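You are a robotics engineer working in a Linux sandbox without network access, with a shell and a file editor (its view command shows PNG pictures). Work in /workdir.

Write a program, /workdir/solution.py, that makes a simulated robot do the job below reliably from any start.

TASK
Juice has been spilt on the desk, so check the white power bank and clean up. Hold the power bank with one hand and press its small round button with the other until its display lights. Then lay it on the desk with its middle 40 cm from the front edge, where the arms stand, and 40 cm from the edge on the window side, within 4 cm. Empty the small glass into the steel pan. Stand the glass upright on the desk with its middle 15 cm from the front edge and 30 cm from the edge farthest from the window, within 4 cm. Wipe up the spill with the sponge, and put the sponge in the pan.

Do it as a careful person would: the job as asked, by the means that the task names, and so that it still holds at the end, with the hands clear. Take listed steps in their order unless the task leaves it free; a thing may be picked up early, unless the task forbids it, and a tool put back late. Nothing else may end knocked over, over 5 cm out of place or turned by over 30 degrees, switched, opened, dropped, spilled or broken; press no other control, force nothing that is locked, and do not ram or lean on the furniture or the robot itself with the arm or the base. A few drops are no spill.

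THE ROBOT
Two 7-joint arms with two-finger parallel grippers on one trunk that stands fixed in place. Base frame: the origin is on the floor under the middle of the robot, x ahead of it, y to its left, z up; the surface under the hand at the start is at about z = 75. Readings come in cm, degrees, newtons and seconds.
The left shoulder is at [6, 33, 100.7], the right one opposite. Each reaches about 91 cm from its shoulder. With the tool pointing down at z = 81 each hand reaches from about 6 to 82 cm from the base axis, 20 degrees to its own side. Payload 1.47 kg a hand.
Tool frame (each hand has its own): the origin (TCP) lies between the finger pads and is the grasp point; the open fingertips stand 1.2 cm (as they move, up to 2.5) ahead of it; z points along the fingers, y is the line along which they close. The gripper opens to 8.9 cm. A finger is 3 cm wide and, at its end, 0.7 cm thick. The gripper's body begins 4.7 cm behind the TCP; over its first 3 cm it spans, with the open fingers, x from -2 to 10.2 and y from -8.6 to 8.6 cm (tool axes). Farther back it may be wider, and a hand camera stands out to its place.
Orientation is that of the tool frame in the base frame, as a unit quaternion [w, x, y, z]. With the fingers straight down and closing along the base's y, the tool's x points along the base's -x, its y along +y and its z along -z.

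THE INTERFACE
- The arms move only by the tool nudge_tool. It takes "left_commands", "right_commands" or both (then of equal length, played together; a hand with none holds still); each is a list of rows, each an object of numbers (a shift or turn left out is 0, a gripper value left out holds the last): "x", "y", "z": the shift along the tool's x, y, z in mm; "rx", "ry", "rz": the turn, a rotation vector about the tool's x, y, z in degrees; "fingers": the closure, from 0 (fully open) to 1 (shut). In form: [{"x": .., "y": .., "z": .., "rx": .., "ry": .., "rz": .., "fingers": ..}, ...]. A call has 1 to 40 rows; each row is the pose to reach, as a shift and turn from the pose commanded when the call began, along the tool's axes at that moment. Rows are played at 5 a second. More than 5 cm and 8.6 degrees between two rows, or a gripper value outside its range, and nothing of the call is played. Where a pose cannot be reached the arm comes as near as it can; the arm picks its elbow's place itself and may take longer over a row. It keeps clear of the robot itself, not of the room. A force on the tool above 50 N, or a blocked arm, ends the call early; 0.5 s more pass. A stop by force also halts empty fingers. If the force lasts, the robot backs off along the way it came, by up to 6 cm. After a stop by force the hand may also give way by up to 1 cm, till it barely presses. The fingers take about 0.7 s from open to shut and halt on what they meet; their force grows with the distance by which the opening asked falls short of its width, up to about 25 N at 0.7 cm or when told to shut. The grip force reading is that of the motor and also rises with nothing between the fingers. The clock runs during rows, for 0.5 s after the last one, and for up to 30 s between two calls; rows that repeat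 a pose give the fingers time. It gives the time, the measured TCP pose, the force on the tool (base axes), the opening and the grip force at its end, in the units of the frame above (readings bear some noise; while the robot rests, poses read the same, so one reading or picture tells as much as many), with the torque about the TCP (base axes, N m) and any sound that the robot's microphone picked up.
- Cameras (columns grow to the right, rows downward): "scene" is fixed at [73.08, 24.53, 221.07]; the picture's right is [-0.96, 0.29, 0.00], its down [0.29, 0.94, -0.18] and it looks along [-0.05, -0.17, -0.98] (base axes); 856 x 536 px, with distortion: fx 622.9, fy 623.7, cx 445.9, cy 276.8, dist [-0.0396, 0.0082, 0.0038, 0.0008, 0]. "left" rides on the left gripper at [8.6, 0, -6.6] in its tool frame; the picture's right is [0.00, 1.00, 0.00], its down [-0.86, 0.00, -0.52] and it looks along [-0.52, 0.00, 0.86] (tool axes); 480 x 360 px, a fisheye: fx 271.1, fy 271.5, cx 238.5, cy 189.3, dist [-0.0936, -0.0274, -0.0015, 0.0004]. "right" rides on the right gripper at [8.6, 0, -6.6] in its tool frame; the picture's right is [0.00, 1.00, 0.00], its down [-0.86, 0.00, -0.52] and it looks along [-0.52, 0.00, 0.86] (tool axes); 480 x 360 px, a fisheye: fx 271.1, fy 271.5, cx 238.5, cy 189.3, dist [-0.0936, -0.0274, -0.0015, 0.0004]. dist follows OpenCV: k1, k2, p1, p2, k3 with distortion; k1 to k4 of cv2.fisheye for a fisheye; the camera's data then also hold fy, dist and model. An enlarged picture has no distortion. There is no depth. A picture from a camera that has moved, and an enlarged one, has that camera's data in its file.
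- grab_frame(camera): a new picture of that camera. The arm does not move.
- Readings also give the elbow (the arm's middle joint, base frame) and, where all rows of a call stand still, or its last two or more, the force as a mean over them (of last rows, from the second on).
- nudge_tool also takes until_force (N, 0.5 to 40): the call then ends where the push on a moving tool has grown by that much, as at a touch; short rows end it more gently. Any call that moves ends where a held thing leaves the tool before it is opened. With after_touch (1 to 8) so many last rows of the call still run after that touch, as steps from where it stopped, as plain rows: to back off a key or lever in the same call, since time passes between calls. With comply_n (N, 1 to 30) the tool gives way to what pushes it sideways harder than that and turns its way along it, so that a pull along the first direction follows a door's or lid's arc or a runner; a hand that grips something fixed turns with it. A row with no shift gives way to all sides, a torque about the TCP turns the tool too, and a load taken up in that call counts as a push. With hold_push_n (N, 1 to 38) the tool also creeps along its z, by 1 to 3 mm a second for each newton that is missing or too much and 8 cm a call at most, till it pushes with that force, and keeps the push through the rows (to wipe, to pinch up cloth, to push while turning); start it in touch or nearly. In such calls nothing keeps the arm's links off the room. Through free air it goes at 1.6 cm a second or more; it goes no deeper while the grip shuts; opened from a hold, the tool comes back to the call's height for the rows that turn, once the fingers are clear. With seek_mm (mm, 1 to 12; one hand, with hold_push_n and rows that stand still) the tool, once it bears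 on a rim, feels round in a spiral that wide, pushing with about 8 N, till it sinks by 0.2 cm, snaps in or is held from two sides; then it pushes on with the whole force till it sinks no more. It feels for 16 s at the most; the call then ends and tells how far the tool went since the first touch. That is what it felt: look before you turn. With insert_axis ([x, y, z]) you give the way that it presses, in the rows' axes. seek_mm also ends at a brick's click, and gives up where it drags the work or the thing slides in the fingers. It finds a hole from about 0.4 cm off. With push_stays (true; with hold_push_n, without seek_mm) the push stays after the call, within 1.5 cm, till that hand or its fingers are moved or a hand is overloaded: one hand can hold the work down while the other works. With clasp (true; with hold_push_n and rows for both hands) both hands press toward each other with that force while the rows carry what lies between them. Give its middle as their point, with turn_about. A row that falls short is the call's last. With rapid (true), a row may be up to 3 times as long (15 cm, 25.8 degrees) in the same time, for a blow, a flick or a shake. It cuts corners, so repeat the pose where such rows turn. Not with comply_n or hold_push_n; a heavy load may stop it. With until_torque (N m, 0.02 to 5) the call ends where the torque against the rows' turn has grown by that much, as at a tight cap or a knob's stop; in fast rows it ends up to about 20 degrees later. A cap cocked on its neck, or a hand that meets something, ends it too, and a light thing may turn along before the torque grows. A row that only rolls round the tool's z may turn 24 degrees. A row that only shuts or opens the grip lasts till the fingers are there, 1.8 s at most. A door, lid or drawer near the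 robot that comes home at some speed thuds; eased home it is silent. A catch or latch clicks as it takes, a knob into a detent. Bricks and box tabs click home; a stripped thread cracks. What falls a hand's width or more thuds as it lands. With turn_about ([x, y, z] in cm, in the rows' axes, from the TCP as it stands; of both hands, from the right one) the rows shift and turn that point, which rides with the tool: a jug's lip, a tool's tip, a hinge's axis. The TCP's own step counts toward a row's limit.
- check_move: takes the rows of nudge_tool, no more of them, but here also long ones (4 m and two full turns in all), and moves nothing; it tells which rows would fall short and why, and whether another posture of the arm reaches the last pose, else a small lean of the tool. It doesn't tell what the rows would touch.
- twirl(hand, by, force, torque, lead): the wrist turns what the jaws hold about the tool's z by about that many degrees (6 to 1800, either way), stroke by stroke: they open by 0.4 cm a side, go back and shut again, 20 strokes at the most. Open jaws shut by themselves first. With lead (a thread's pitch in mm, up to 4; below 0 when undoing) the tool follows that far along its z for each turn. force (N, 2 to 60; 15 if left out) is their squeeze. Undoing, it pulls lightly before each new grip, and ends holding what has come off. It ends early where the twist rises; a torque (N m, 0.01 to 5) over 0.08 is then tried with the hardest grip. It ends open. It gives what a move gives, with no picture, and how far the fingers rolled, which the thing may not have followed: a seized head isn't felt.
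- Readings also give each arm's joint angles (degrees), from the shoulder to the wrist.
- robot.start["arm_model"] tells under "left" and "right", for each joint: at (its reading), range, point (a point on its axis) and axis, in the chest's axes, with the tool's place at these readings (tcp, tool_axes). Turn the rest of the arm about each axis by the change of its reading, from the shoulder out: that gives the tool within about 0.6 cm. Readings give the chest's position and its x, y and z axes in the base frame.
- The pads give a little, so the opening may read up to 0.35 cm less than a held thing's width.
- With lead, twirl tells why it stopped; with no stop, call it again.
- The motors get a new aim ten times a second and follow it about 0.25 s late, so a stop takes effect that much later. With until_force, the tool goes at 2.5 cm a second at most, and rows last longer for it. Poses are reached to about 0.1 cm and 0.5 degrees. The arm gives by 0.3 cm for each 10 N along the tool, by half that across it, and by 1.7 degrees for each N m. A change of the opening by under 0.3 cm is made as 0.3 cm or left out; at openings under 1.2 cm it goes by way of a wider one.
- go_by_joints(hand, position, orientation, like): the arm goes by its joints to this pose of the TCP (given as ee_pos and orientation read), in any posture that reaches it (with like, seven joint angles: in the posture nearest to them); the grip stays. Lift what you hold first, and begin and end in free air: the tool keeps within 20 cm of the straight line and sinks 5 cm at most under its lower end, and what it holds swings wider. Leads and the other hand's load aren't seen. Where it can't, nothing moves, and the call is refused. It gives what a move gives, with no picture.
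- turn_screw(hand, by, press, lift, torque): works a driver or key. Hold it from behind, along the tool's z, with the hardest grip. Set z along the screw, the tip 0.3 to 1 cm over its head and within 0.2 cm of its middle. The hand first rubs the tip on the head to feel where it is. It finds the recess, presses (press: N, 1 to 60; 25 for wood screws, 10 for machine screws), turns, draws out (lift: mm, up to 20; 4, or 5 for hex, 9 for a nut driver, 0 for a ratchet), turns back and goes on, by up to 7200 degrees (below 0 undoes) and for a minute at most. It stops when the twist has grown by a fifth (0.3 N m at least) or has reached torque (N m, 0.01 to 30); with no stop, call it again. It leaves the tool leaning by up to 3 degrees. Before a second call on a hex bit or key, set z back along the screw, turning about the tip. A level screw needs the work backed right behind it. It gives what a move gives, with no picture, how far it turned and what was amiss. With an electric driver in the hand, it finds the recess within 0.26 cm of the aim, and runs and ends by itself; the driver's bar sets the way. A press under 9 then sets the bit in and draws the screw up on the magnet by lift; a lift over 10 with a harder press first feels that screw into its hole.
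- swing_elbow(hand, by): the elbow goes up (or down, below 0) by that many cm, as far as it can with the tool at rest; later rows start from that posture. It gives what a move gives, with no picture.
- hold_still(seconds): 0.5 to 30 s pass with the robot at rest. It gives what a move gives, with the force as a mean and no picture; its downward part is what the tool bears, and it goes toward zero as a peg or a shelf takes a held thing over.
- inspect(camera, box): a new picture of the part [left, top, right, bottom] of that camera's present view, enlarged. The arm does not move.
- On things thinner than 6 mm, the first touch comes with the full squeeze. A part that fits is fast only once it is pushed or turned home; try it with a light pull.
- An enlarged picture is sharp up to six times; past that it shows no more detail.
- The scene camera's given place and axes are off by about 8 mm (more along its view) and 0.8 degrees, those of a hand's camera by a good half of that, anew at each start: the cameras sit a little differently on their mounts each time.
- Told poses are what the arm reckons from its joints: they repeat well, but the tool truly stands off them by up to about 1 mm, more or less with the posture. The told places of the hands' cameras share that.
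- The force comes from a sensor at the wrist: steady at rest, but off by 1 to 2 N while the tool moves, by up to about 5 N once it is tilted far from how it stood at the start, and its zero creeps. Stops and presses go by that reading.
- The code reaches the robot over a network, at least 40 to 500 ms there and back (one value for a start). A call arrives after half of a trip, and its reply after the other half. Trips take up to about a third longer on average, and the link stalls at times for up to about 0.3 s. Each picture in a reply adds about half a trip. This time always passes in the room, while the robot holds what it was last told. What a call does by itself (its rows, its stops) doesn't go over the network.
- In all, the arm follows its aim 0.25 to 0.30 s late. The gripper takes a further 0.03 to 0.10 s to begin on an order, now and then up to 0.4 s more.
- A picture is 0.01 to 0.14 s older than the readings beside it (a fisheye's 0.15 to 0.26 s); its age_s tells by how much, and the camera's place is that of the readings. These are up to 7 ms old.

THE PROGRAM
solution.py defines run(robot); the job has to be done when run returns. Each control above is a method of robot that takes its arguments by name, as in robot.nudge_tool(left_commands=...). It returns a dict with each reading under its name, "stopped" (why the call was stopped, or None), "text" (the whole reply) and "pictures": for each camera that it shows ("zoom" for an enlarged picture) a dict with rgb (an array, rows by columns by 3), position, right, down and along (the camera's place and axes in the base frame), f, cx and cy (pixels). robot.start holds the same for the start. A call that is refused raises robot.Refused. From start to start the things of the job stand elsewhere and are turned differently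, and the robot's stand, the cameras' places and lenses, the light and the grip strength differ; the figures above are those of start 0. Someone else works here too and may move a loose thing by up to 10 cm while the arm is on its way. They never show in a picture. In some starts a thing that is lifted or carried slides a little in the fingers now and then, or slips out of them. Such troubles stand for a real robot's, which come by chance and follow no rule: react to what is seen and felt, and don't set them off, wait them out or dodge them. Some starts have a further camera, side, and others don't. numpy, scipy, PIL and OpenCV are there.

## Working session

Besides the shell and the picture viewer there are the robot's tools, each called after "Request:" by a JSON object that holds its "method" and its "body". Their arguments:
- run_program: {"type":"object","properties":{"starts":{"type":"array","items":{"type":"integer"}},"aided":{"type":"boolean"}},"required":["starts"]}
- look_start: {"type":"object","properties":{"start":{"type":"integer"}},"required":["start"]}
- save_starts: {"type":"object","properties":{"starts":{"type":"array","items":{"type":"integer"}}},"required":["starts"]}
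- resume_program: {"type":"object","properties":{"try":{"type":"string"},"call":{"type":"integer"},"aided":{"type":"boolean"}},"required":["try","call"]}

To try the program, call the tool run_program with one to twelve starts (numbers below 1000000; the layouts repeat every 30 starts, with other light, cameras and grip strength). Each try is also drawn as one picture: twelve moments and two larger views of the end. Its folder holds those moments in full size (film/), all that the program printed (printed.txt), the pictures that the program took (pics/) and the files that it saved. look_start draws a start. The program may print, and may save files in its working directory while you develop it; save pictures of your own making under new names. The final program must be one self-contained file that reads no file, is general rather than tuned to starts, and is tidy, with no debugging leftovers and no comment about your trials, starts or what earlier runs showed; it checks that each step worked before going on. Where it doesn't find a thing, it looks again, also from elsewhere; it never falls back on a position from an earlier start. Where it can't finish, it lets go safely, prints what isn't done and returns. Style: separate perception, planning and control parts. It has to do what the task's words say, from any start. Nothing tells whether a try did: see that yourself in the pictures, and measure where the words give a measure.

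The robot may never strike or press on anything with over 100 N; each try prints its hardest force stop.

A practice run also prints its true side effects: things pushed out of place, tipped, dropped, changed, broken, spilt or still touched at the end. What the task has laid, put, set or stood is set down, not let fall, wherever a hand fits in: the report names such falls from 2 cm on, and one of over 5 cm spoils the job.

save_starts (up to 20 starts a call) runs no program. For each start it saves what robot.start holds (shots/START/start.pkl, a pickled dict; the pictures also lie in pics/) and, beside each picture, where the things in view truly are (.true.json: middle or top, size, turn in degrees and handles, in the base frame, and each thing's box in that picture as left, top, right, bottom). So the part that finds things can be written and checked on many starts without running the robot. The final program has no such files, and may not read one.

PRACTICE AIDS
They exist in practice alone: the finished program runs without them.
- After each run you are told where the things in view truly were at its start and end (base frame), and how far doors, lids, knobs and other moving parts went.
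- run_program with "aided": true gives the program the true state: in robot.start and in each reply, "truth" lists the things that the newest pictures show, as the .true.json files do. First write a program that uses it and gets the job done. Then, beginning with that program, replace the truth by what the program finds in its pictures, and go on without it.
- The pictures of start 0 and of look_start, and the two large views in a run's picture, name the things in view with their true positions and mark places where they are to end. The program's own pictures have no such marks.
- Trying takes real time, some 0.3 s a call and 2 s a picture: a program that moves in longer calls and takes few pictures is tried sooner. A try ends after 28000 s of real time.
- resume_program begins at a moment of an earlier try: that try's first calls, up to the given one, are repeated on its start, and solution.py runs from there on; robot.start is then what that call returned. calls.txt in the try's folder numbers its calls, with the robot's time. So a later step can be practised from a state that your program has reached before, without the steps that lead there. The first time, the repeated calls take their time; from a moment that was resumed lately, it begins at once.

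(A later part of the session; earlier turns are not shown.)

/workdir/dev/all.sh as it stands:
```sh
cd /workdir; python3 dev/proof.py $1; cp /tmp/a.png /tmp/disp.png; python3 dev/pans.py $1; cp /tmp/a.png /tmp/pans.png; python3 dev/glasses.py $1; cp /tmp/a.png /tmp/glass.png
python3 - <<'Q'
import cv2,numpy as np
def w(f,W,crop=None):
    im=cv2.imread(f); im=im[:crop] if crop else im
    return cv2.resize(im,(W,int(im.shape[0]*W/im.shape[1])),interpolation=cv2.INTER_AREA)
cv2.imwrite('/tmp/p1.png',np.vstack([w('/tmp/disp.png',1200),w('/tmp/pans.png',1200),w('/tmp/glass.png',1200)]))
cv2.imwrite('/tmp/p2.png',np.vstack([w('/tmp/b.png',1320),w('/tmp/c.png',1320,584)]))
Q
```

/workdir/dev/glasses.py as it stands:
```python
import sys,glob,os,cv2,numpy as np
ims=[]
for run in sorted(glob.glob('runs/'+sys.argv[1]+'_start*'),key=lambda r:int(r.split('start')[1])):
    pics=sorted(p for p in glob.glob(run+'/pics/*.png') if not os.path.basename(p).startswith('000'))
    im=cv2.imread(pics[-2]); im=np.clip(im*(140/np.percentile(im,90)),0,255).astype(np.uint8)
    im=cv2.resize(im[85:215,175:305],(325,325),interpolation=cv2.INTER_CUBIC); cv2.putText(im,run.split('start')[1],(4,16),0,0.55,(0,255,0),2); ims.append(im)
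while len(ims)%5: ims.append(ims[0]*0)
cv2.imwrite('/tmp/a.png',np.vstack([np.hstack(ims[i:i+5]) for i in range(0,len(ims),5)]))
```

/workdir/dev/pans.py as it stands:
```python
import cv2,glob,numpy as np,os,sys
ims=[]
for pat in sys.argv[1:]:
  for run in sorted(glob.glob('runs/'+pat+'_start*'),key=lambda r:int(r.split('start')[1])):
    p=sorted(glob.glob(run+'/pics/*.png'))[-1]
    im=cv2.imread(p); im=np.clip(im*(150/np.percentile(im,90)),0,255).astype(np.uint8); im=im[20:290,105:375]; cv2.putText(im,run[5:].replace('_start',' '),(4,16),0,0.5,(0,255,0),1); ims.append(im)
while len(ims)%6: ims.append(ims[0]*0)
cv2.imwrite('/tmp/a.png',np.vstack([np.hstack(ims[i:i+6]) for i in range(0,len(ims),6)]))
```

View /tmp/p1.png

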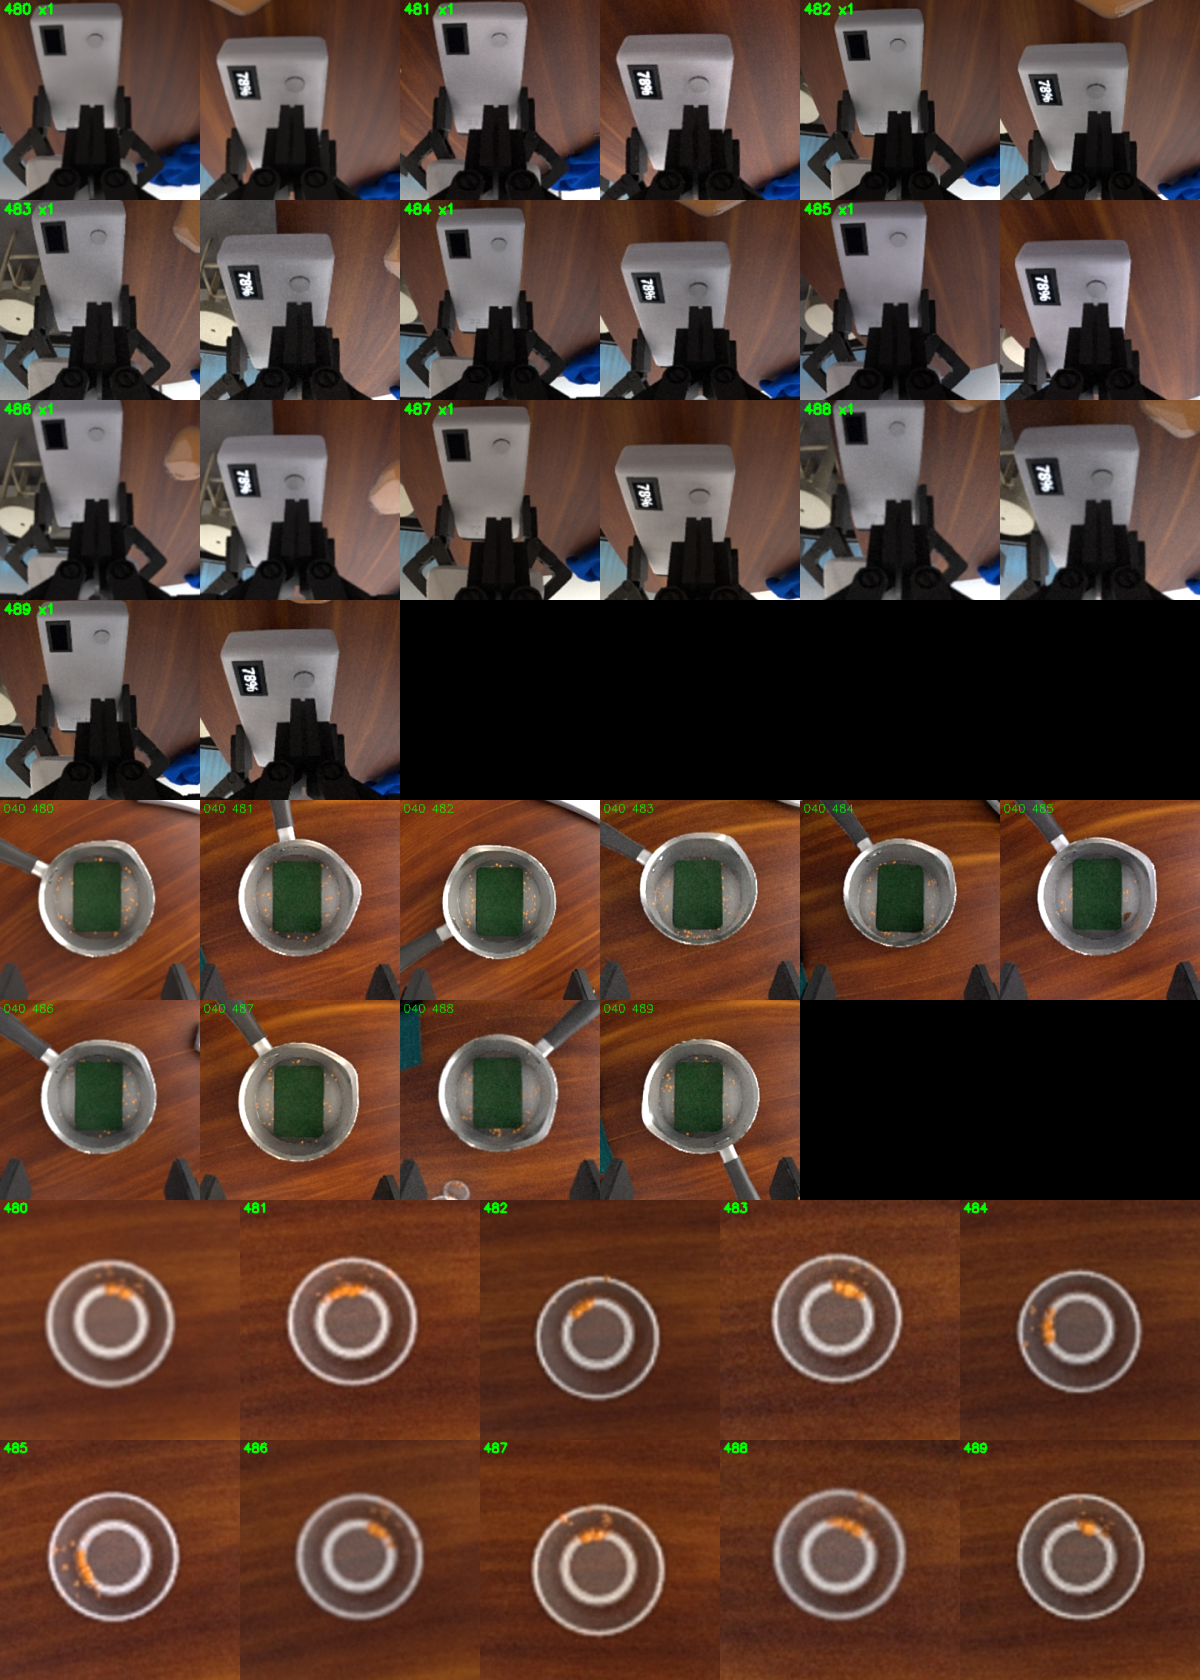

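View /tmp/p2.png

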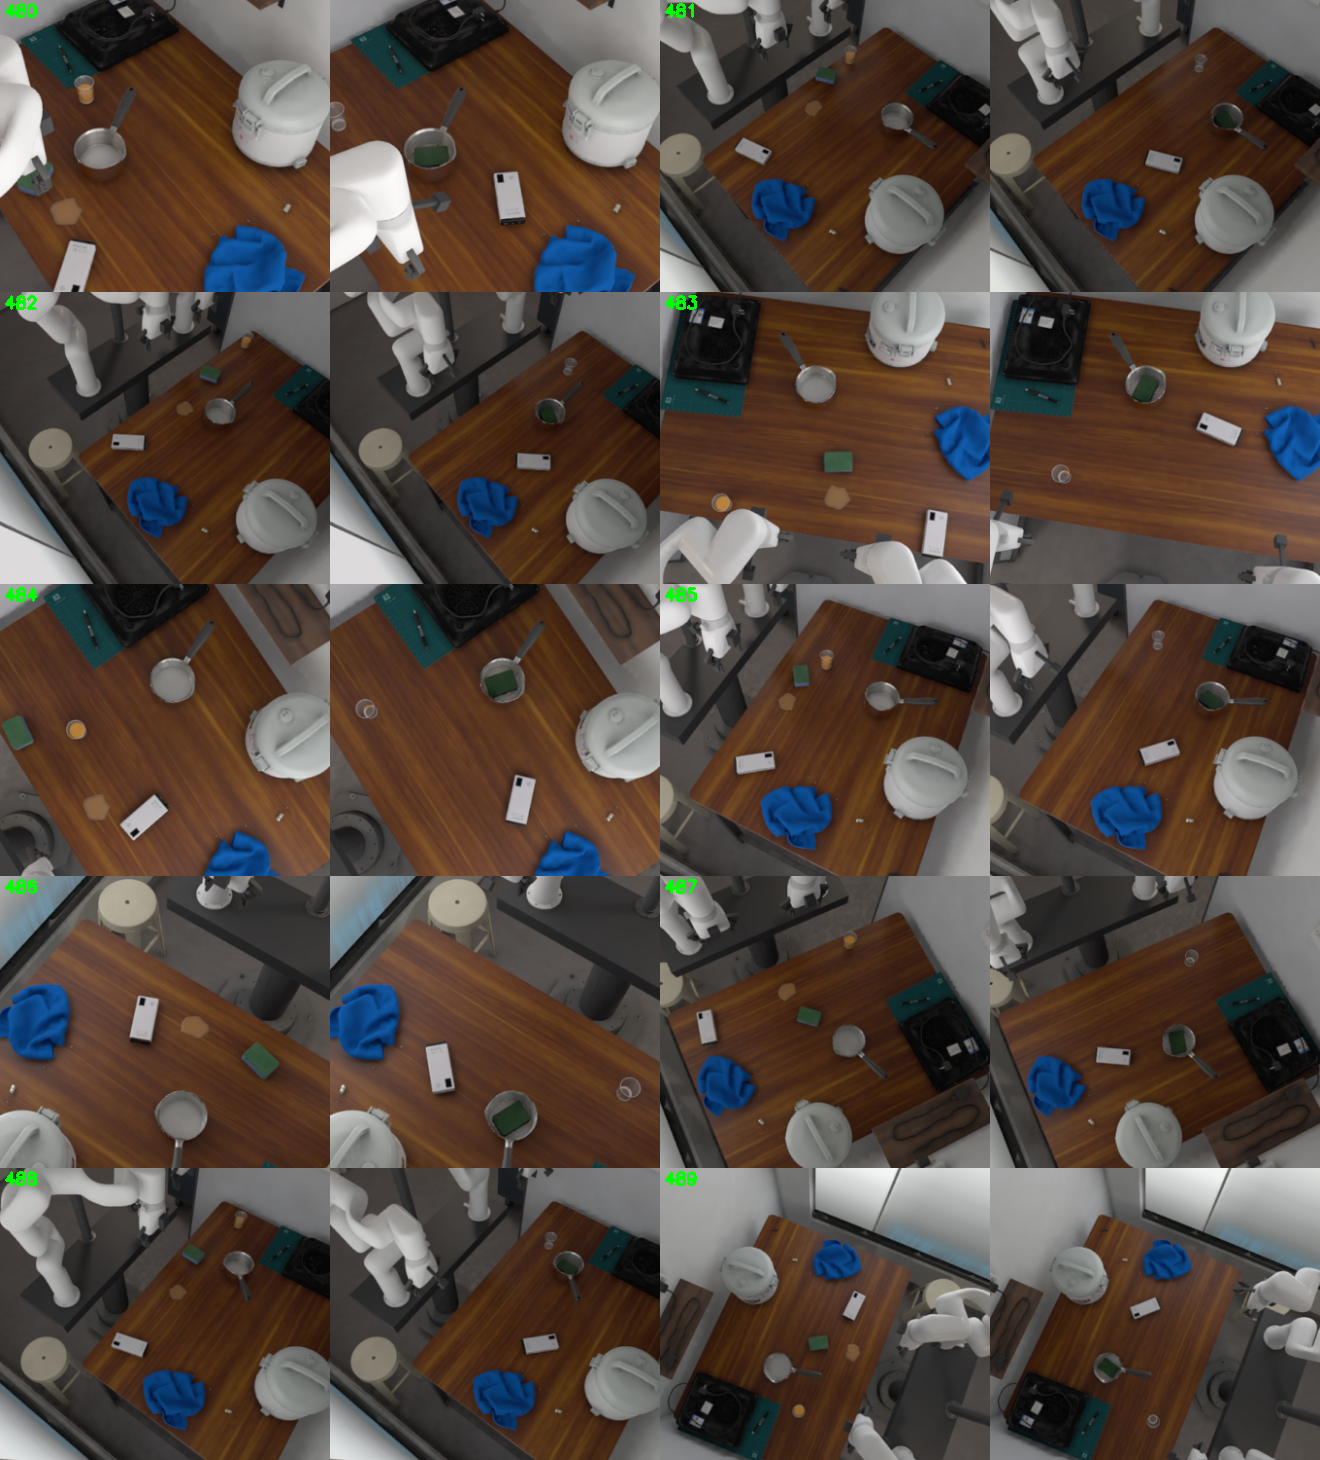

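```bash
cd /workdir; cat > dev/wiped.py <<'E'
"""the hand's picture of the wiped place: the last one taken while the sponge is carried before the pan views"""
import cv2,glob,json,numpy as np,sys
ims=[]
for run in sys.argv[1:]:
    ps=sorted(p for p in glob.glob(f'runs/{run}/pics/*.png') if 'left' in p or 'right' in p)[-10:-4]
    row=[]
    for p in ps:
        im=cv2.resize(cv2.imread(p),(260,195)); im=np.clip(im*(150/np.percentile(im,90)),0,255).astype(np.uint8); cv2.putText(im,run[-3:]+' '+p.split('/')[-1][:-4],(4,14),0,.45,(0,255,0),1); row.append(im)
    ims.append(np.hstack(row))
cv2.imwrite('/tmp/w.png',np.vstack(ims))
E
python3 dev/wiped.py 040_start480
```

```text
(no output)
```

View /tmp/w.png

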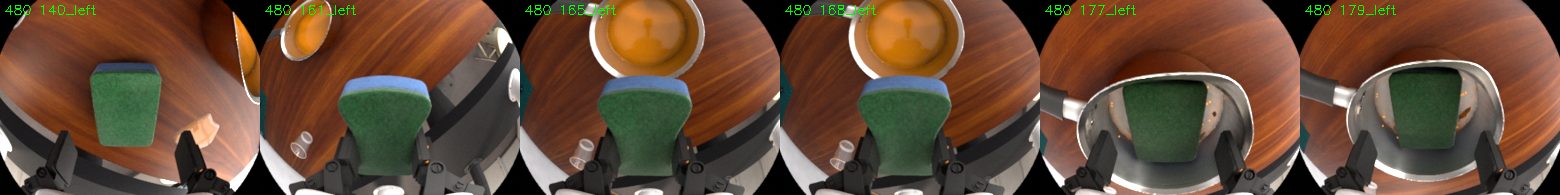

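Request:
{"method": "run_program", "body": {"starts": [490,491,492,493,494,495,496,497,498,499]}}

```text
start 490: the program ran to its end; ended at 301 s after 134 calls; force stops 0; side effects: none; picture: runs/041_start490/film.png
truly, at the start (base frame, cm): power bank middle [48.0, -39.2, 76.2], turned -127.0 degrees; repair desk top [77.2, 0.0, 75.0], turned -90.0 degrees; small glass middle [52.5, 14.0, 78.6], turned 1.0 degrees; milk pan middle [77.4, 11.0, 79.9], turned -92.0 degrees; sponge middle [47.0, 5.2, 76.6]; spare pan top [78.0, 18.5, 75.5], turned -92.0 degrees
truly, at the end (base frame, cm): power bank middle [74.3, -20.6, 76.2], turned -136.0 degrees; power bank button middle [79.4, -17.7, 77.5], slid to -0.0 (shut 0.0, open 0.1); repair desk top [77.2, 0.0, 75.0], turned -90.0 degrees; small glass middle [49.6, 29.6, 78.6], turned 11.0 degrees; milk pan middle [77.4, 11.0, 79.9], turned -92.0 degrees; sponge middle [77.8, 18.6, 77.1]; spare pan top [78.0, 18.5, 75.5], turned -92.0 degrees
truly, parts that move: power bank button slides from 0 (shut) to 1 (open) mm: -0 at the start, -0 to 0.6 on the way, -0 at the end; lid latch turns from 0 (shut) to 60 (open) degrees: -0 at the start, -0 to -0 on the way, -0 at the end; cook lever slides from 0 (shut) to 12 (open) mm: -0 at the start, -0 to -0 on the way, -0 at the end; rice cooker lid turns from 0 (shut) to 93 (open) degrees: -0 at the start, -0 to -0 on the way, -0 at the end; pen button slides from 0 (shut) to 5 (open) mm: -0 at the start, -0 to -0 on the way, -0 at the end
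The job is done.

start 491: the program ran to its end; ended at 281 s after 138 calls; force stops 0; side effects: none; picture: runs/041_start491/film.png
truly, at the start (base frame, cm): power bank middle [42.7, -31.7, 76.2], turned 68.0 degrees; repair desk top [77.2, 0.0, 75.0], turned -90.0 degrees; small glass middle [43.7, 21.1, 78.6], turned -69.0 degrees; milk pan middle [64.7, 6.6, 79.9], turned 91.0 degrees; sponge middle [45.5, 6.8, 76.6]; spare pan top [64.5, -0.9, 75.5], turned 91.0 degrees
truly, at the end (base frame, cm): power bank middle [74.4, -20.3, 76.2], turned -120.0 degrees; power bank button middle [78.4, -16.1, 77.5], slid to -0.0 (shut 0.0, open 0.1); repair desk top [77.2, 0.0, 75.0], turned -90.0 degrees; small glass middle [49.8, 29.7, 78.6], turned -54.0 degrees; milk pan middle [64.7, 6.6, 79.9], turned 91.0 degrees; sponge middle [64.7, -1.0, 77.1]; spare pan top [64.5, -0.9, 75.5], turned 91.0 degrees
truly, parts that move: power bank button slides from 0 (shut) to 1 (open) mm: -0 at the start, -0 to 0.5 on the way, -0 at the end; lid latch turns from 0 (shut) to 60 (open) degrees: -0 at the start, -0 to -0 on the way, -0 at the end; cook lever slides from 0 (shut) to 12 (open) mm: -0 at the start, -0 to -0 on the way, -0 at the end; rice cooker lid turns from 0 (shut) to 93 (open) degrees: -0 at the start, -0 to -0 on the way, -0 at the end; pen button slides from 0 (shut) to 5 (open) mm: -0 at the start, -0 to -0 on the way, -0 at the end
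Setback: the bank is not in the right hand.
The job is done.

start 492: the program ran to its end; ended at 321 s after 139 calls; force stops 0; side effects: none; picture: runs/041_start492/film.png
truly, at the start (base frame, cm): power bank middle [55.9, -31.9, 76.2], turned -105.0 degrees; repair desk top [72.2, -15.0, 75.0], turned -90.0 degrees; small glass middle [60.3, 35.1, 78.6], turned -48.0 degrees; milk pan middle [87.7, -10.3, 79.9], turned -5.0 degrees; sponge middle [56.0, 11.1, 76.6]; spare pan top [80.3, -9.3, 75.5], turned -5.0 degrees
truly, at the end (base frame, cm): power bank middle [69.1, -34.8, 76.2], turned -134.0 degrees; repair desk top [72.2, -15.0, 75.0], turned -90.0 degrees; small glass middle [44.5, 14.7, 78.6], turned -63.0 degrees; milk pan middle [87.7, -10.3, 79.9], turned -5.0 degrees; sponge middle [80.1, -9.3, 77.1]; spare pan top [80.3, -9.3, 75.5], turned -5.0 degrees
truly, parts that move: lid latch turns from 0 (shut) to 60 (open) degrees: -0 at the start, -0 to -0 on the way, -0 at the end; power bank button slides from 0 (shut) to 1 (open) mm: -0 at the start, -0 to 0.3 on the way, -0 at the end; cook lever slides from 0 (shut) to 12 (open) mm: -0 at the start, -0 to -0 on the way, -0 at the end; rice cooker lid turns from 0 (shut) to 93 (open) degrees: -0 at the start, -0 to -0 on the way, -0 at the end; pen button slides from 0 (shut) to 5 (open) mm: -0 at the start, -0 to -0 on the way, -0 at the end
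The job is done.

start 493: the program ran to its end; ended at 248 s after 134 calls; force stops 0; side effects: none; picture: runs/041_start493/film.png
truly, at the start (base frame, cm): power bank middle [58.8, -20.6, 76.2], turned -176.0 degrees; repair desk top [72.2, 0.0, 75.0], turned -90.0 degrees; small glass middle [51.0, 41.5, 78.6], turned 118.0 degrees; milk pan middle [65.4, 7.8, 79.9], turned -51.0 degrees; sponge middle [35.0, 18.3, 76.6]; spare pan top [60.9, 13.8, 75.5], turned -51.0 degrees
truly, at the end (base frame, cm): power bank middle [69.3, -20.8, 76.2], turned -149.0 degrees; power bank button middle [74.9, -19.2, 77.5], slid to -0.0 (shut 0.0, open 0.1); repair desk top [72.2, 0.0, 75.0], turned -90.0 degrees; small glass middle [44.5, 29.4, 78.6], turned 102.0 degrees; milk pan middle [65.4, 7.8, 79.9], turned -51.0 degrees; sponge middle [60.7, 13.8, 77.1]; spare pan top [60.9, 13.8, 75.5], turned -51.0 degrees
truly, parts that move: power bank button slides from 0 (shut) to 1 (open) mm: -0 at the start, -0 to 0.4 on the way, -0 at the end; lid latch turns from 0 (shut) to 60 (open) degrees: -0 at the start, -0 to -0 on the way, -0 at the end; cook lever slides from 0 (shut) to 12 (open) mm: -0 at the start, -0 to -0 on the way, -0 at the end; rice cooker lid turns from 0 (shut) to 93 (open) degrees: -0 at the start, -0 to -0 on the way, -0 at the end; pen button slides from 0 (shut) to 5 (open) mm: -0 at the start, -0 to -0 on the way, -0 at the end
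The job is done.

start 494: the program ran to its end; ended at 297 s after 157 calls; force stops 0; side effects: none; picture: runs/041_start494/film.png
truly, at the start (base frame, cm): power bank middle [41.6, -46.7, 76.2], turned -168.0 degrees; repair desk top [72.2, 0.0, 75.0], turned -90.0 degrees; small glass middle [68.9, 18.6, 78.6], turned -75.0 degrees; milk pan middle [84.2, 2.8, 79.9], turned 2.0 degrees; sponge middle [35.2, 17.6, 76.6]; spare pan top [76.7, 2.9, 75.5], turned 2.0 degrees
truly, at the end (base frame, cm): power bank middle [69.4, -20.4, 76.2], turned -75.0 degrees; power bank button middle [69.4, -14.5, 77.5], slid to -0.0 (shut 0.0, open 0.1); repair desk top [72.2, 0.0, 75.0], turned -90.0 degrees; small glass middle [44.7, 29.8, 78.6], turned 150.0 degrees; milk pan middle [84.2, 2.8, 79.9], turned 2.0 degrees; sponge middle [76.8, 2.7, 77.1]; spare pan top [76.7, 2.9, 75.5], turned 2.0 degrees
truly, parts that move: power bank button slides from 0 (shut) to 1 (open) mm: -0 at the start, -0 to 0.3 on the way, -0 at the end; lid latch turns from 0 (shut) to 60 (open) degrees: -0 at the start, -0 to -0 on the way, -0 at the end; cook lever slides from 0 (shut) to 12 (open) mm: -0 at the start, -0 to -0 on the way, -0 at the end; rice cooker lid turns from 0 (shut) to 93 (open) degrees: -0 at the start, -0 to -0 on the way, -0 at the end; pen button slides from 0 (shut) to 5 (open) mm: -0 at the start, -0 to -0 on the way, -0 at the end
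Setback: found no way to reach the pan.
The job is done.

start 495: the program ran to its end; ended at 294 s after 149 calls; force stops 0; side effects: none; picture: runs/041_start495/film.png
truly, at the start (base frame, cm): power bank middle [34.3, -38.3, 76.2], turned 65.0 degrees; power bank button middle [30.7, -42.8, 77.5], slid to -0.0 (shut 0.0, open 0.1); repair desk top [72.2, 0.0, 75.0], turned -90.0 degrees; small glass middle [51.8, 40.5, 78.6], turned 147.0 degrees; milk pan middle [81.9, 12.7, 79.9], turned 105.0 degrees; sponge middle [33.3, 18.4, 76.6]; spare pan top [83.5, 5.4, 75.5], turned 105.0 degrees
truly, at the end (base frame, cm): power bank middle [69.2, -20.5, 76.2], turned -106.0 degrees; power bank button middle [72.0, -15.5, 77.5], slid to -0.0 (shut 0.0, open 0.1); repair desk top [72.2, 0.0, 75.0], turned -90.0 degrees; small glass middle [44.7, 29.9, 78.6], turned 132.0 degrees; milk pan middle [81.9, 12.7, 79.9], turned 105.0 degrees; sponge middle [83.9, 4.9, 77.1]; spare pan top [83.5, 5.4, 75.5], turned 105.0 degrees
truly, parts that move: power bank button slides from 0 (shut) to 1 (open) mm: -0 at the start, -0 to 0.5 on the way, -0 at the end; lid latch turns from 0 (shut) to 60 (open) degrees: -0 at the start, -0 to -0 on the way, -0 at the end; cook lever slides from 0 (shut) to 12 (open) mm: -0 at the start, -0 to -0 on the way, -0 at the end; rice cooker lid turns from 0 (shut) to 93 (open) degrees: -0 at the start, -0 to -0 on the way, -0 at the end; pen button slides from 0 (shut) to 5 (open) mm: -0 at the start, -0 to -0 on the way, -0 at the end
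The job is done.

start 496: the program ran to its end; ended at 310 s after 154 calls; force stops 0; side effects: none; picture: runs/041_start496/film.png
truly, at the start (base frame, cm): power bank middle [71.6, -4.0, 76.2], turned -5.0 degrees; repair desk top [77.2, 5.0, 75.0], turned -90.0 degrees; small glass middle [51.7, 46.6, 78.6], turned 16.0 degrees; milk pan middle [86.7, 18.9, 79.9], turned 39.0 degrees; sponge middle [52.1, 17.2, 76.6]; spare pan top [80.7, 14.5, 75.5], turned 39.0 degrees
truly, at the end (base frame, cm): power bank middle [74.4, -15.6, 76.2], turned -120.0 degrees; power bank button middle [78.4, -11.3, 77.5], slid to -0.0 (shut 0.0, open 0.1); repair desk top [77.2, 5.0, 75.0], turned -90.0 degrees; small glass middle [49.8, 35.1, 78.6], turned 17.0 degrees; milk pan middle [86.7, 18.9, 79.9], turned 39.0 degrees; sponge middle [80.7, 14.5, 77.1]; spare pan top [80.7, 14.5, 75.5], turned 39.0 degrees
truly, parts that move: lid latch turns from 0 (shut) to 60 (open) degrees: -0 at the start, -0 to -0 on the way, -0 at the end; cook lever slides from 0 (shut) to 12 (open) mm: -0 at the start, -0 to -0 on the way, -0 at the end; rice cooker lid turns from 0 (shut) to 93 (open) degrees: -0 at the start, -0 to -0 on the way, -0 at the end; power bank button slides from 0 (shut) to 1 (open) mm: -0 at the start, -0 to 0.4 on the way, -0 at the end; pen button slides from 0 (shut) to 5 (open) mm: -0 at the start, -0 to -0 on the way, -0 at the end
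The job is done.

start 497: the program ran to its end; ended at 271 s after 141 calls; force stops 0; side effects: none; picture: runs/041_start497/film.png
truly, at the start (base frame, cm): power bank middle [40.4, -29.9, 76.2], turned -34.0 degrees; power bank button middle [36.5, -25.6, 77.5], slid to -0.0 (shut 0.0, open 0.1); repair desk top [72.2, -5.0, 75.0], turned -90.0 degrees; small glass middle [35.4, 38.0, 78.6], turned -9.0 degrees; milk pan middle [86.1, 8.9, 79.9], turned 93.0 degrees; sponge middle [59.0, -8.0, 76.6]; spare pan top [86.1, 1.4, 75.5], turned 93.0 degrees
truly, at the end (base frame, cm): power bank middle [69.4, -26.4, 76.2], turned -120.0 degrees; power bank button middle [73.5, -22.2, 77.5], slid to -0.0 (shut 0.0, open 0.1); repair desk top [72.2, -5.0, 75.0], turned -90.0 degrees; small glass middle [44.7, 24.8, 78.6], turned -47.0 degrees; milk pan middle [86.1, 8.9, 79.9], turned 93.0 degrees; sponge middle [86.1, 1.5, 77.1]; spare pan top [86.1, 1.4, 75.5], turned 93.0 degrees
truly, parts that move: power bank button slides from 0 (shut) to 1 (open) mm: -0 at the start, -0 to 0.5 on the way, -0 at the end; lid latch turns from 0 (shut) to 60 (open) degrees: -0 at the start, -0 to -0 on the way, -0 at the end; cook lever slides from 0 (shut) to 12 (open) mm: -0 at the start, -0 to -0 on the way, -0 at the end; rice cooker lid turns from 0 (shut) to 93 (open) degrees: -0 at the start, -0 to -0 on the way, -0 at the end; pen button slides from 0 (shut) to 5 (open) mm: -0 at the start, -0 to -0 on the way, -0 at the end
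The job is done.

start 498: the program ran to its end; ended at 314 s after 162 calls; force stops 0; side effects: none; picture: runs/041_start498/film.png
truly, at the start (base frame, cm): power bank middle [39.2, -28.7, 76.2], turned -5.0 degrees; power bank button middle [33.7, -26.8, 77.5], slid to -0.0 (shut 0.0, open 0.1); repair desk top [67.2, -10.0, 75.0], turned -90.0 degrees; small glass middle [48.5, 18.7, 78.6], turned 91.0 degrees; milk pan middle [86.6, 0.8, 79.9], turned -29.0 degrees; sponge middle [56.2, -8.9, 76.6]; spare pan top [80.2, 4.8, 75.5], turned -29.0 degrees
truly, at the end (base frame, cm): power bank middle [64.3, -30.0, 76.2], turned -134.0 degrees; power bank button middle [69.2, -26.9, 77.5], slid to -0.0 (shut 0.0, open 0.1); repair desk top [67.2, -10.0, 75.0], turned -90.0 degrees; small glass middle [39.6, 19.7, 78.6], turned 94.0 degrees; milk pan middle [86.6, 0.8, 79.9], turned -29.0 degrees; sponge middle [80.3, 4.6, 77.1]; spare pan top [80.2, 4.8, 75.5], turned -29.0 degrees
truly, parts that move: power bank button slides from 0 (shut) to 1 (open) mm: -0 at the start, -0 to 0.3 on the way, -0 at the end; lid latch turns from 0 (shut) to 60 (open) degrees: -0 at the start, -0 to -0 on the way, -0 at the end; cook lever slides from 0 (shut) to 12 (open) mm: -0 at the start, -0 to -0 on the way, -0 at the end; rice cooker lid turns from 0 (shut) to 93 (open) degrees: -0 at the start, -0 to -0 on the way, -0 at the end; pen button slides from 0 (shut) to 5 (open) mm: -0 at the start, -0 to -0 on the way, -0 at the end
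Setback: the right hand was stopped: stopped in row 5 (right hand): the held thing left the tool; the commanded pose is now the measured one.
The job is done.

start 499: the program ran to its end; ended at 253 s after 135 calls; force stops 0; side effects: none; picture: runs/041_start499/film.png
truly, at the start (base frame, cm): power bank middle [48.9, -37.5, 76.2], turned -67.0 degrees; power bank button middle [48.0, -31.7, 77.5], slid to -0.0 (shut 0.0, open 0.1); repair desk top [72.2, 0.0, 75.0], turned -90.0 degrees; small glass middle [44.1, 44.1, 78.6], turned 42.0 degrees; milk pan middle [76.6, 10.8, 79.9], turned -72.0 degrees; sponge middle [56.1, 3.9, 76.6]; spare pan top [74.6, 18.0, 75.5], turned -72.0 degrees
truly, at the end (base frame, cm): power bank middle [69.9, -20.3, 76.2], turned -120.0 degrees; power bank button middle [73.9, -16.1, 77.5], slid to -0.0 (shut 0.0, open 0.1); repair desk top [72.2, 0.0, 75.0], turned -90.0 degrees; small glass middle [44.8, 29.8, 78.6], turned 12.0 degrees; milk pan middle [76.6, 10.8, 79.9], turned -72.0 degrees; sponge middle [74.9, 17.9, 77.1]; spare pan top [74.6, 18.0, 75.5], turned -72.0 degrees
truly, parts that move: power bank button slides from 0 (shut) to 1 (open) mm: -0 at the start, -0 to 0.6 on the way, -0 at the end; lid latch turns from 0 (shut) to 60 (open) degrees: -0 at the start, -0 to -0 on the way, -0 at the end; cook lever slides from 0 (shut) to 12 (open) mm: -0 at the start, -0 to -0 on the way, -0 at the end; rice cooker lid turns from 0 (shut) to 93 (open) degrees: -0 at the start, -0 to -0 on the way, -0 at the end; pen button slides from 0 (shut) to 5 (open) mm: -0 at the start, -0 to -0 on the way, -0 at the end
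The job is done.
```

```bash
cd /workdir; bash dev/all.sh 041; python3 - <<'E'
import cv2,numpy as np
a=[cv2.imread(f'/workdir/runs/041_start{s}/film.png')[:600] for s in (491,494)]
cv2.imwrite('/tmp/f.png',np.vstack(a))
E
sed -n 12,42p runs/041_start491/calls.txt | tr '\n' ';'
```

```text
12 21.4 s grab_frame;13 24.1 s go_by_joints;14 24.4 s grab_frame;15 25.6 s nudge_tool;16 28.0 s nudge_tool;17 28.3 s grab_frame;18 29.6 s nudge_tool;19 32.6 s nudge_tool;20 35.1 s nudge_tool;21 37.0 s nudge_tool;22 37.4 s check_move;23 40.2 s nudge_tool;24 43.1 s nudge_tool;25 45.7 s nudge_tool;26 47.5 s nudge_tool;27 49.9 s go_by_joints;28 52.2 s go_by_joints;29 52.5 s grab_frame;30 54.7 s nudge_tool;31 60.2 s nudge_tool;32 62.5 s hold_still;33 64.1 s nudge_tool;34 64.4 s grab_frame;35 65.9 s nudge_tool;36 68.2 s go_by_joints;37 70.5 s go_by_joints;38 72.3 s nudge_tool;39 72.7 s check_move;40 75.5 s nudge_tool;41 76.9 s nudge_tool;42 79.3 s nudge_tool;
```

View /tmp/p1.png

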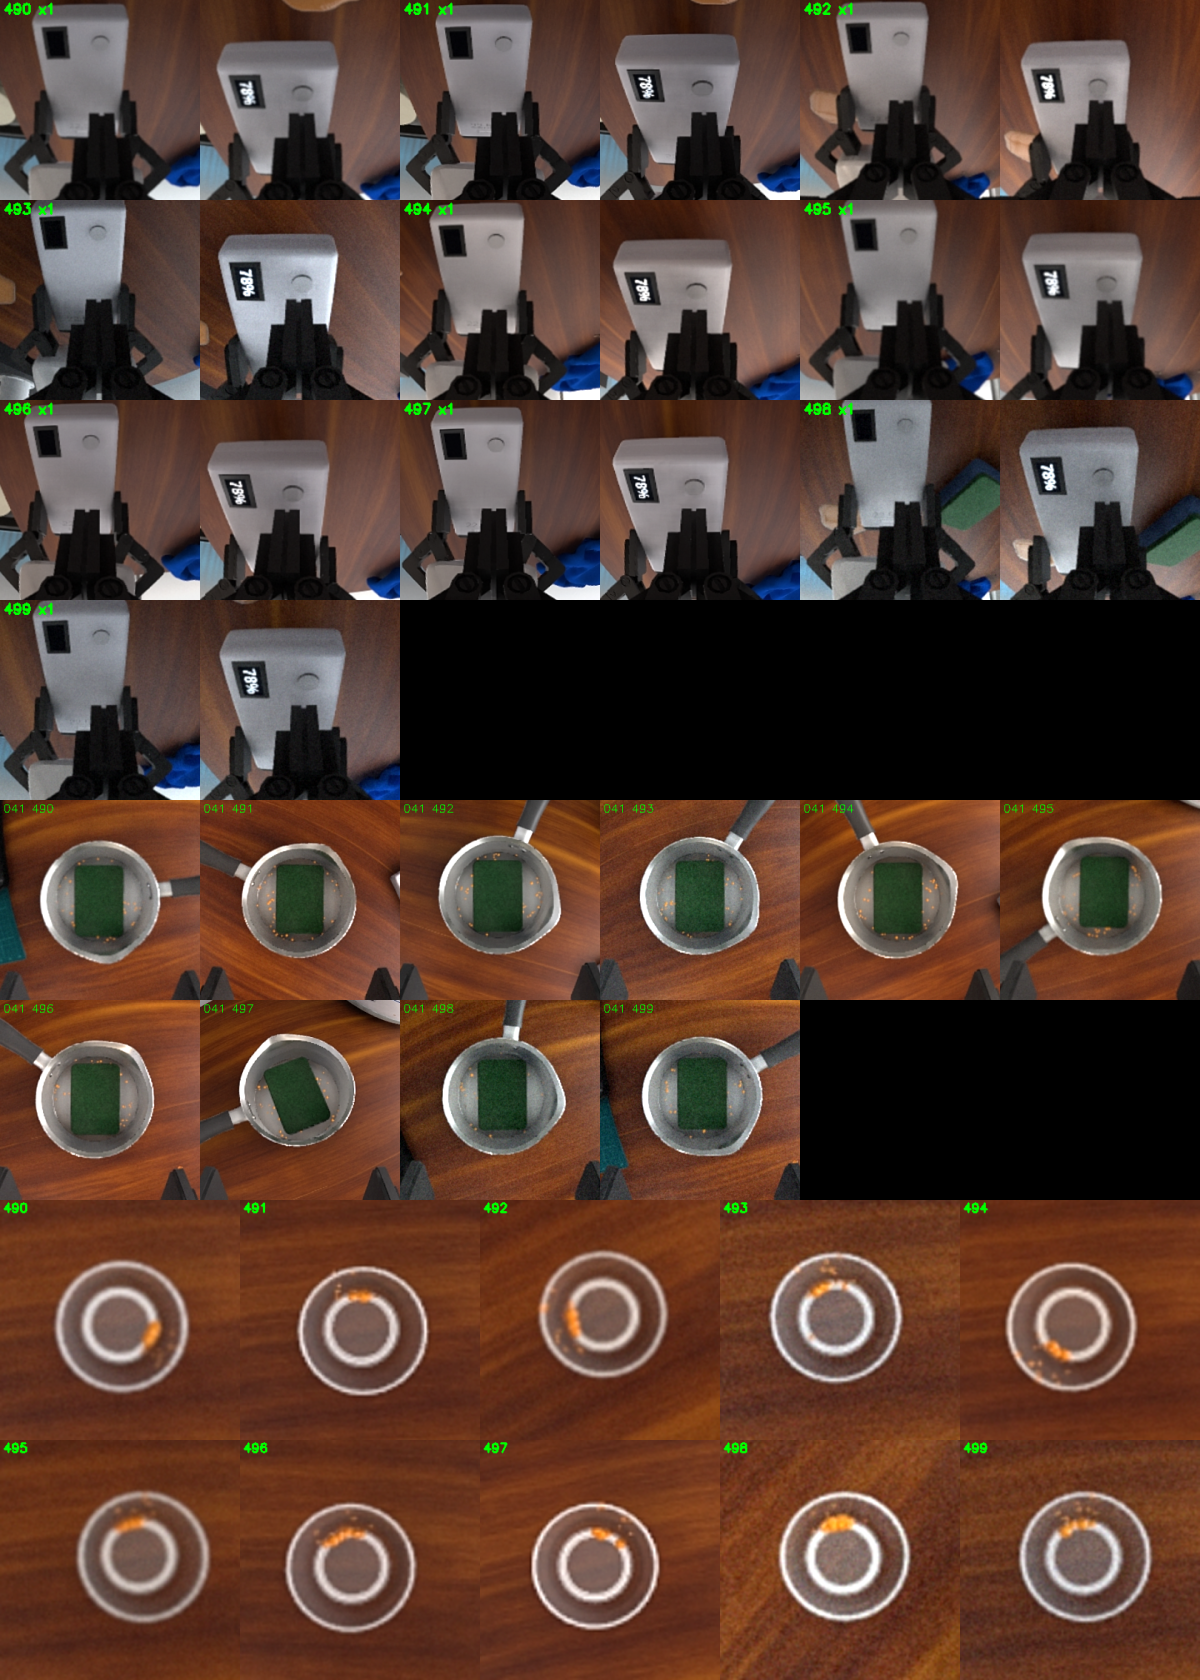

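View /tmp/p2.png

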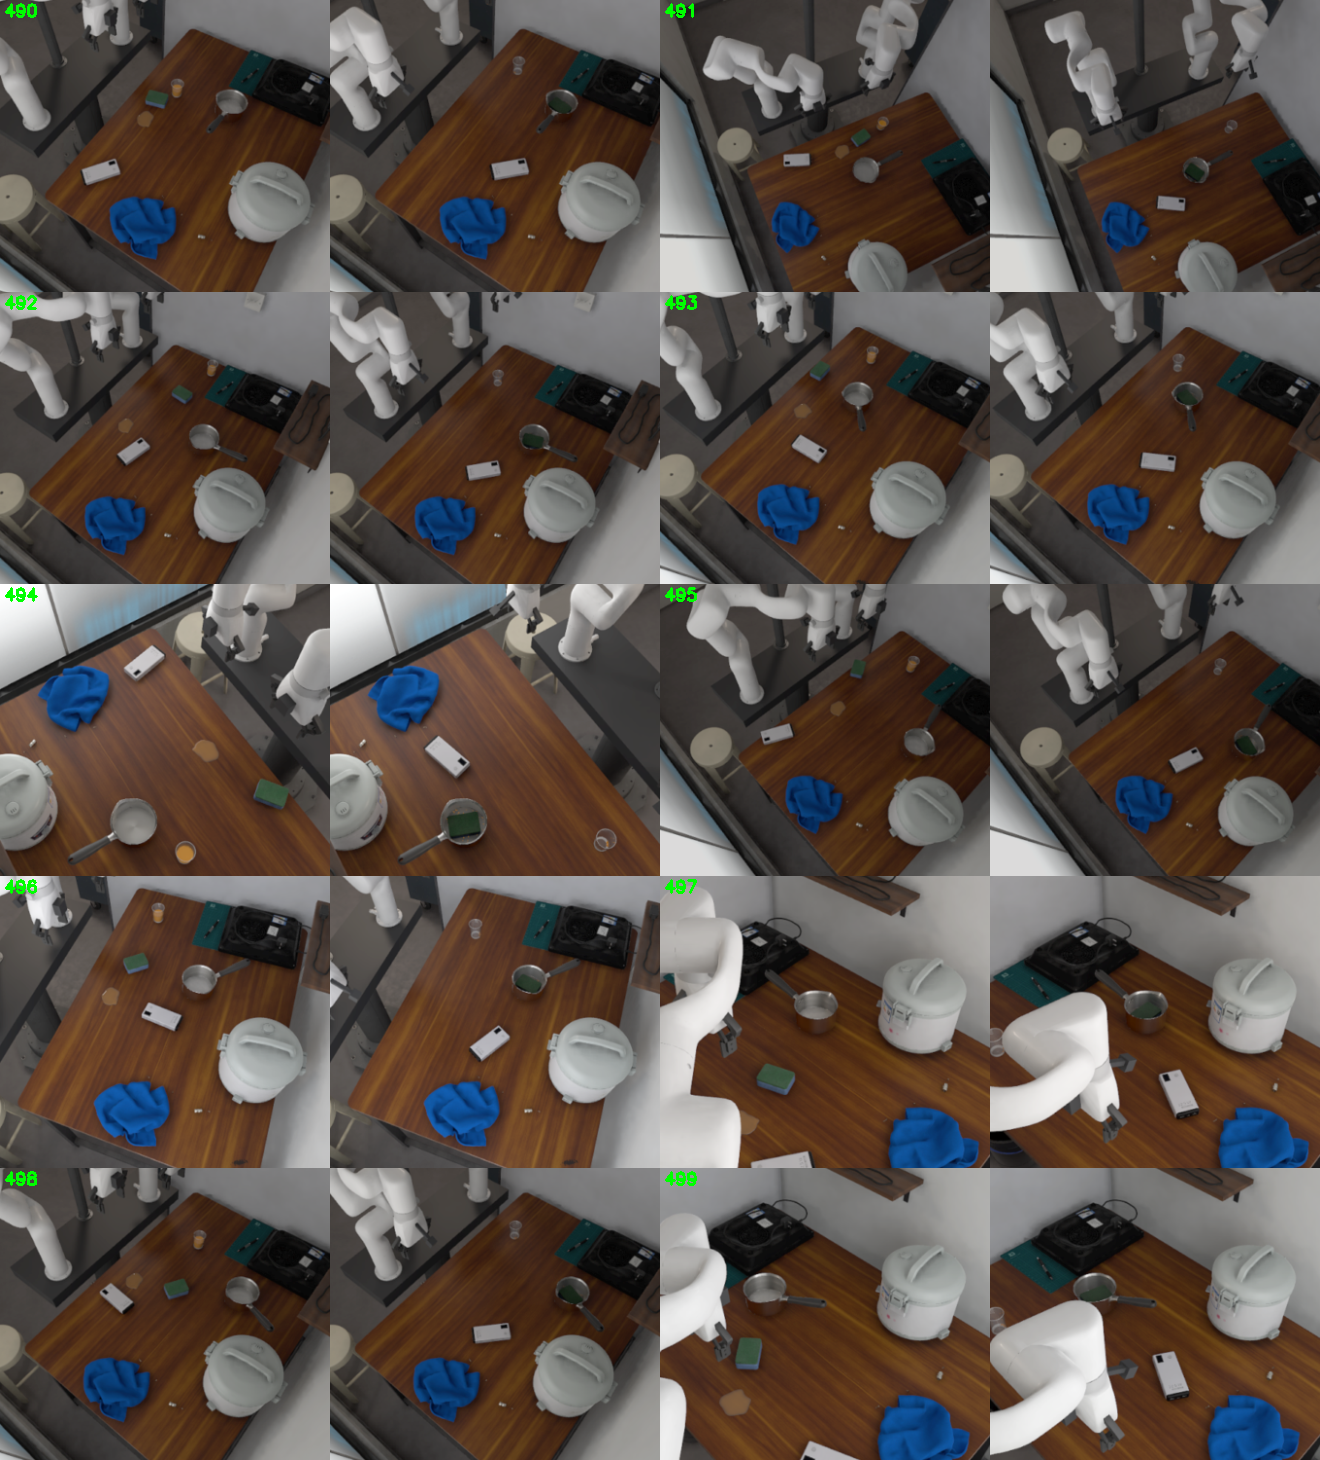

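View /tmp/f.png

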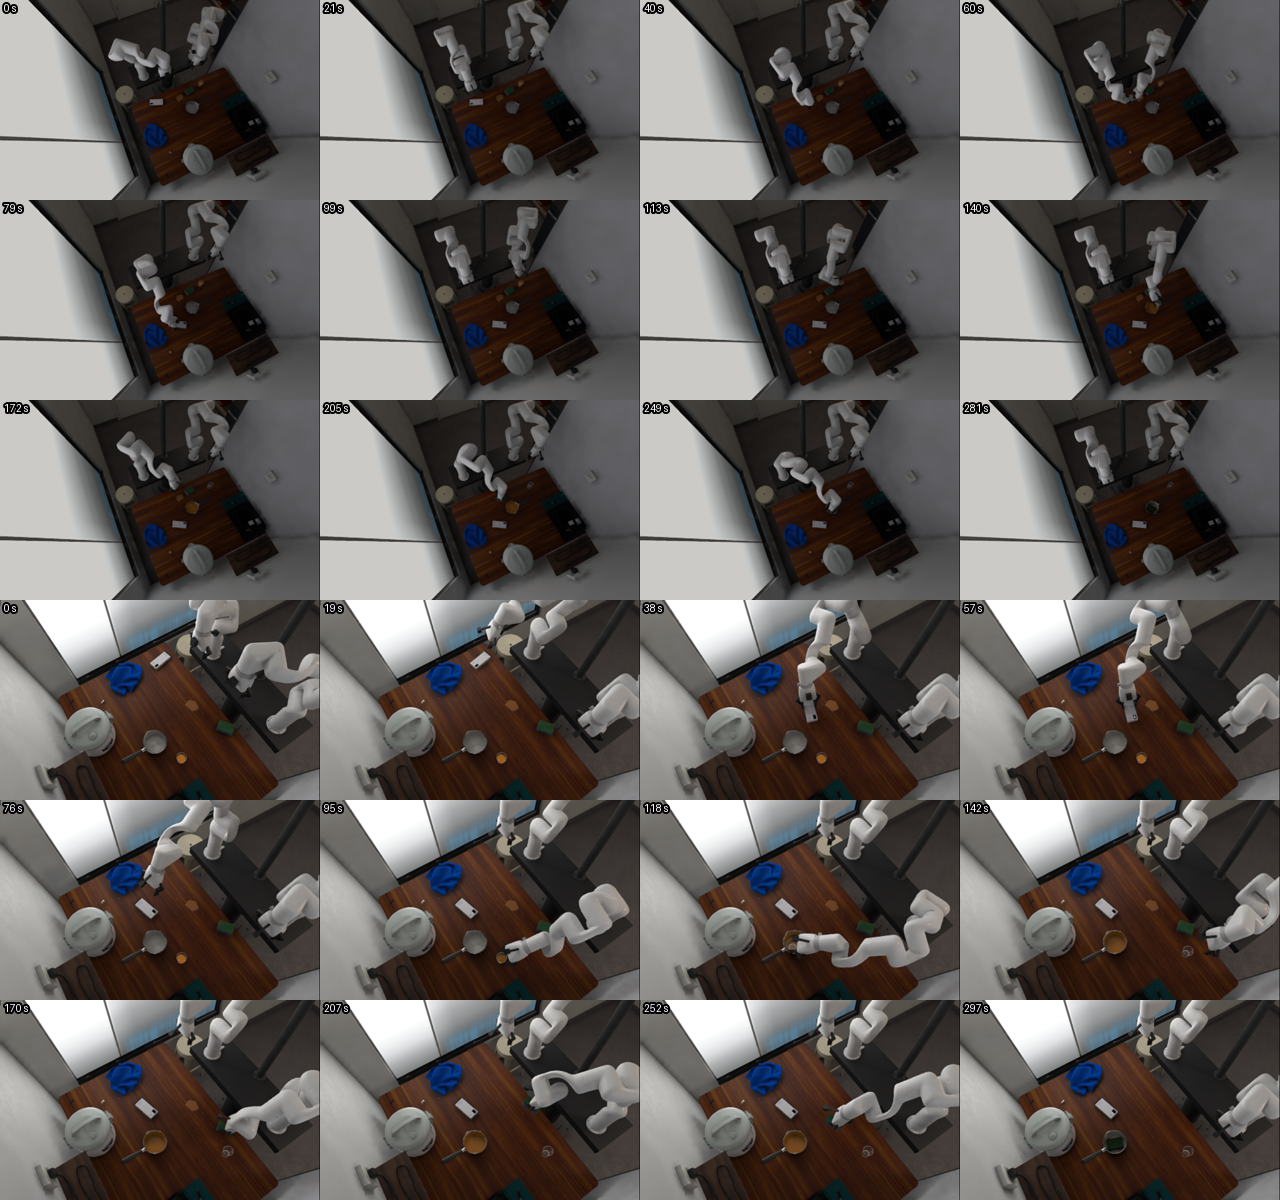

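```bash
cd /workdir; python3 dev/wiped.py 041_start497 041_start499; sed -n 39,50p runs/041_start491/calls.txt | tr '\n' ';'; cat > solution.py <<'E'
def run(robot):
    s = robot.start
    print({k: s.get(k) for k in ("time_s", "stopped", "right_ee_pos", "right_finger_gap", "right_grasp_force", "right_ft_force")})
    r = robot.hold_still(seconds=1.0)
    print({k: r.get(k) for k in ("time_s", "right_finger_gap", "right_grasp_force", "right_ft_force")})
E
```

```text
39 72.7 s check_move;40 75.5 s nudge_tool;41 76.9 s nudge_tool;42 79.3 s nudge_tool;43 81.9 s nudge_tool;44 84.2 s go_by_joints;45 86.2 s go_by_joints;46 88.5 s go_by_joints;47 88.7 s grab_frame;48 90.7 s go_by_joints;49 90.9 s grab_frame;50 93.5 s go_by_joints;
```

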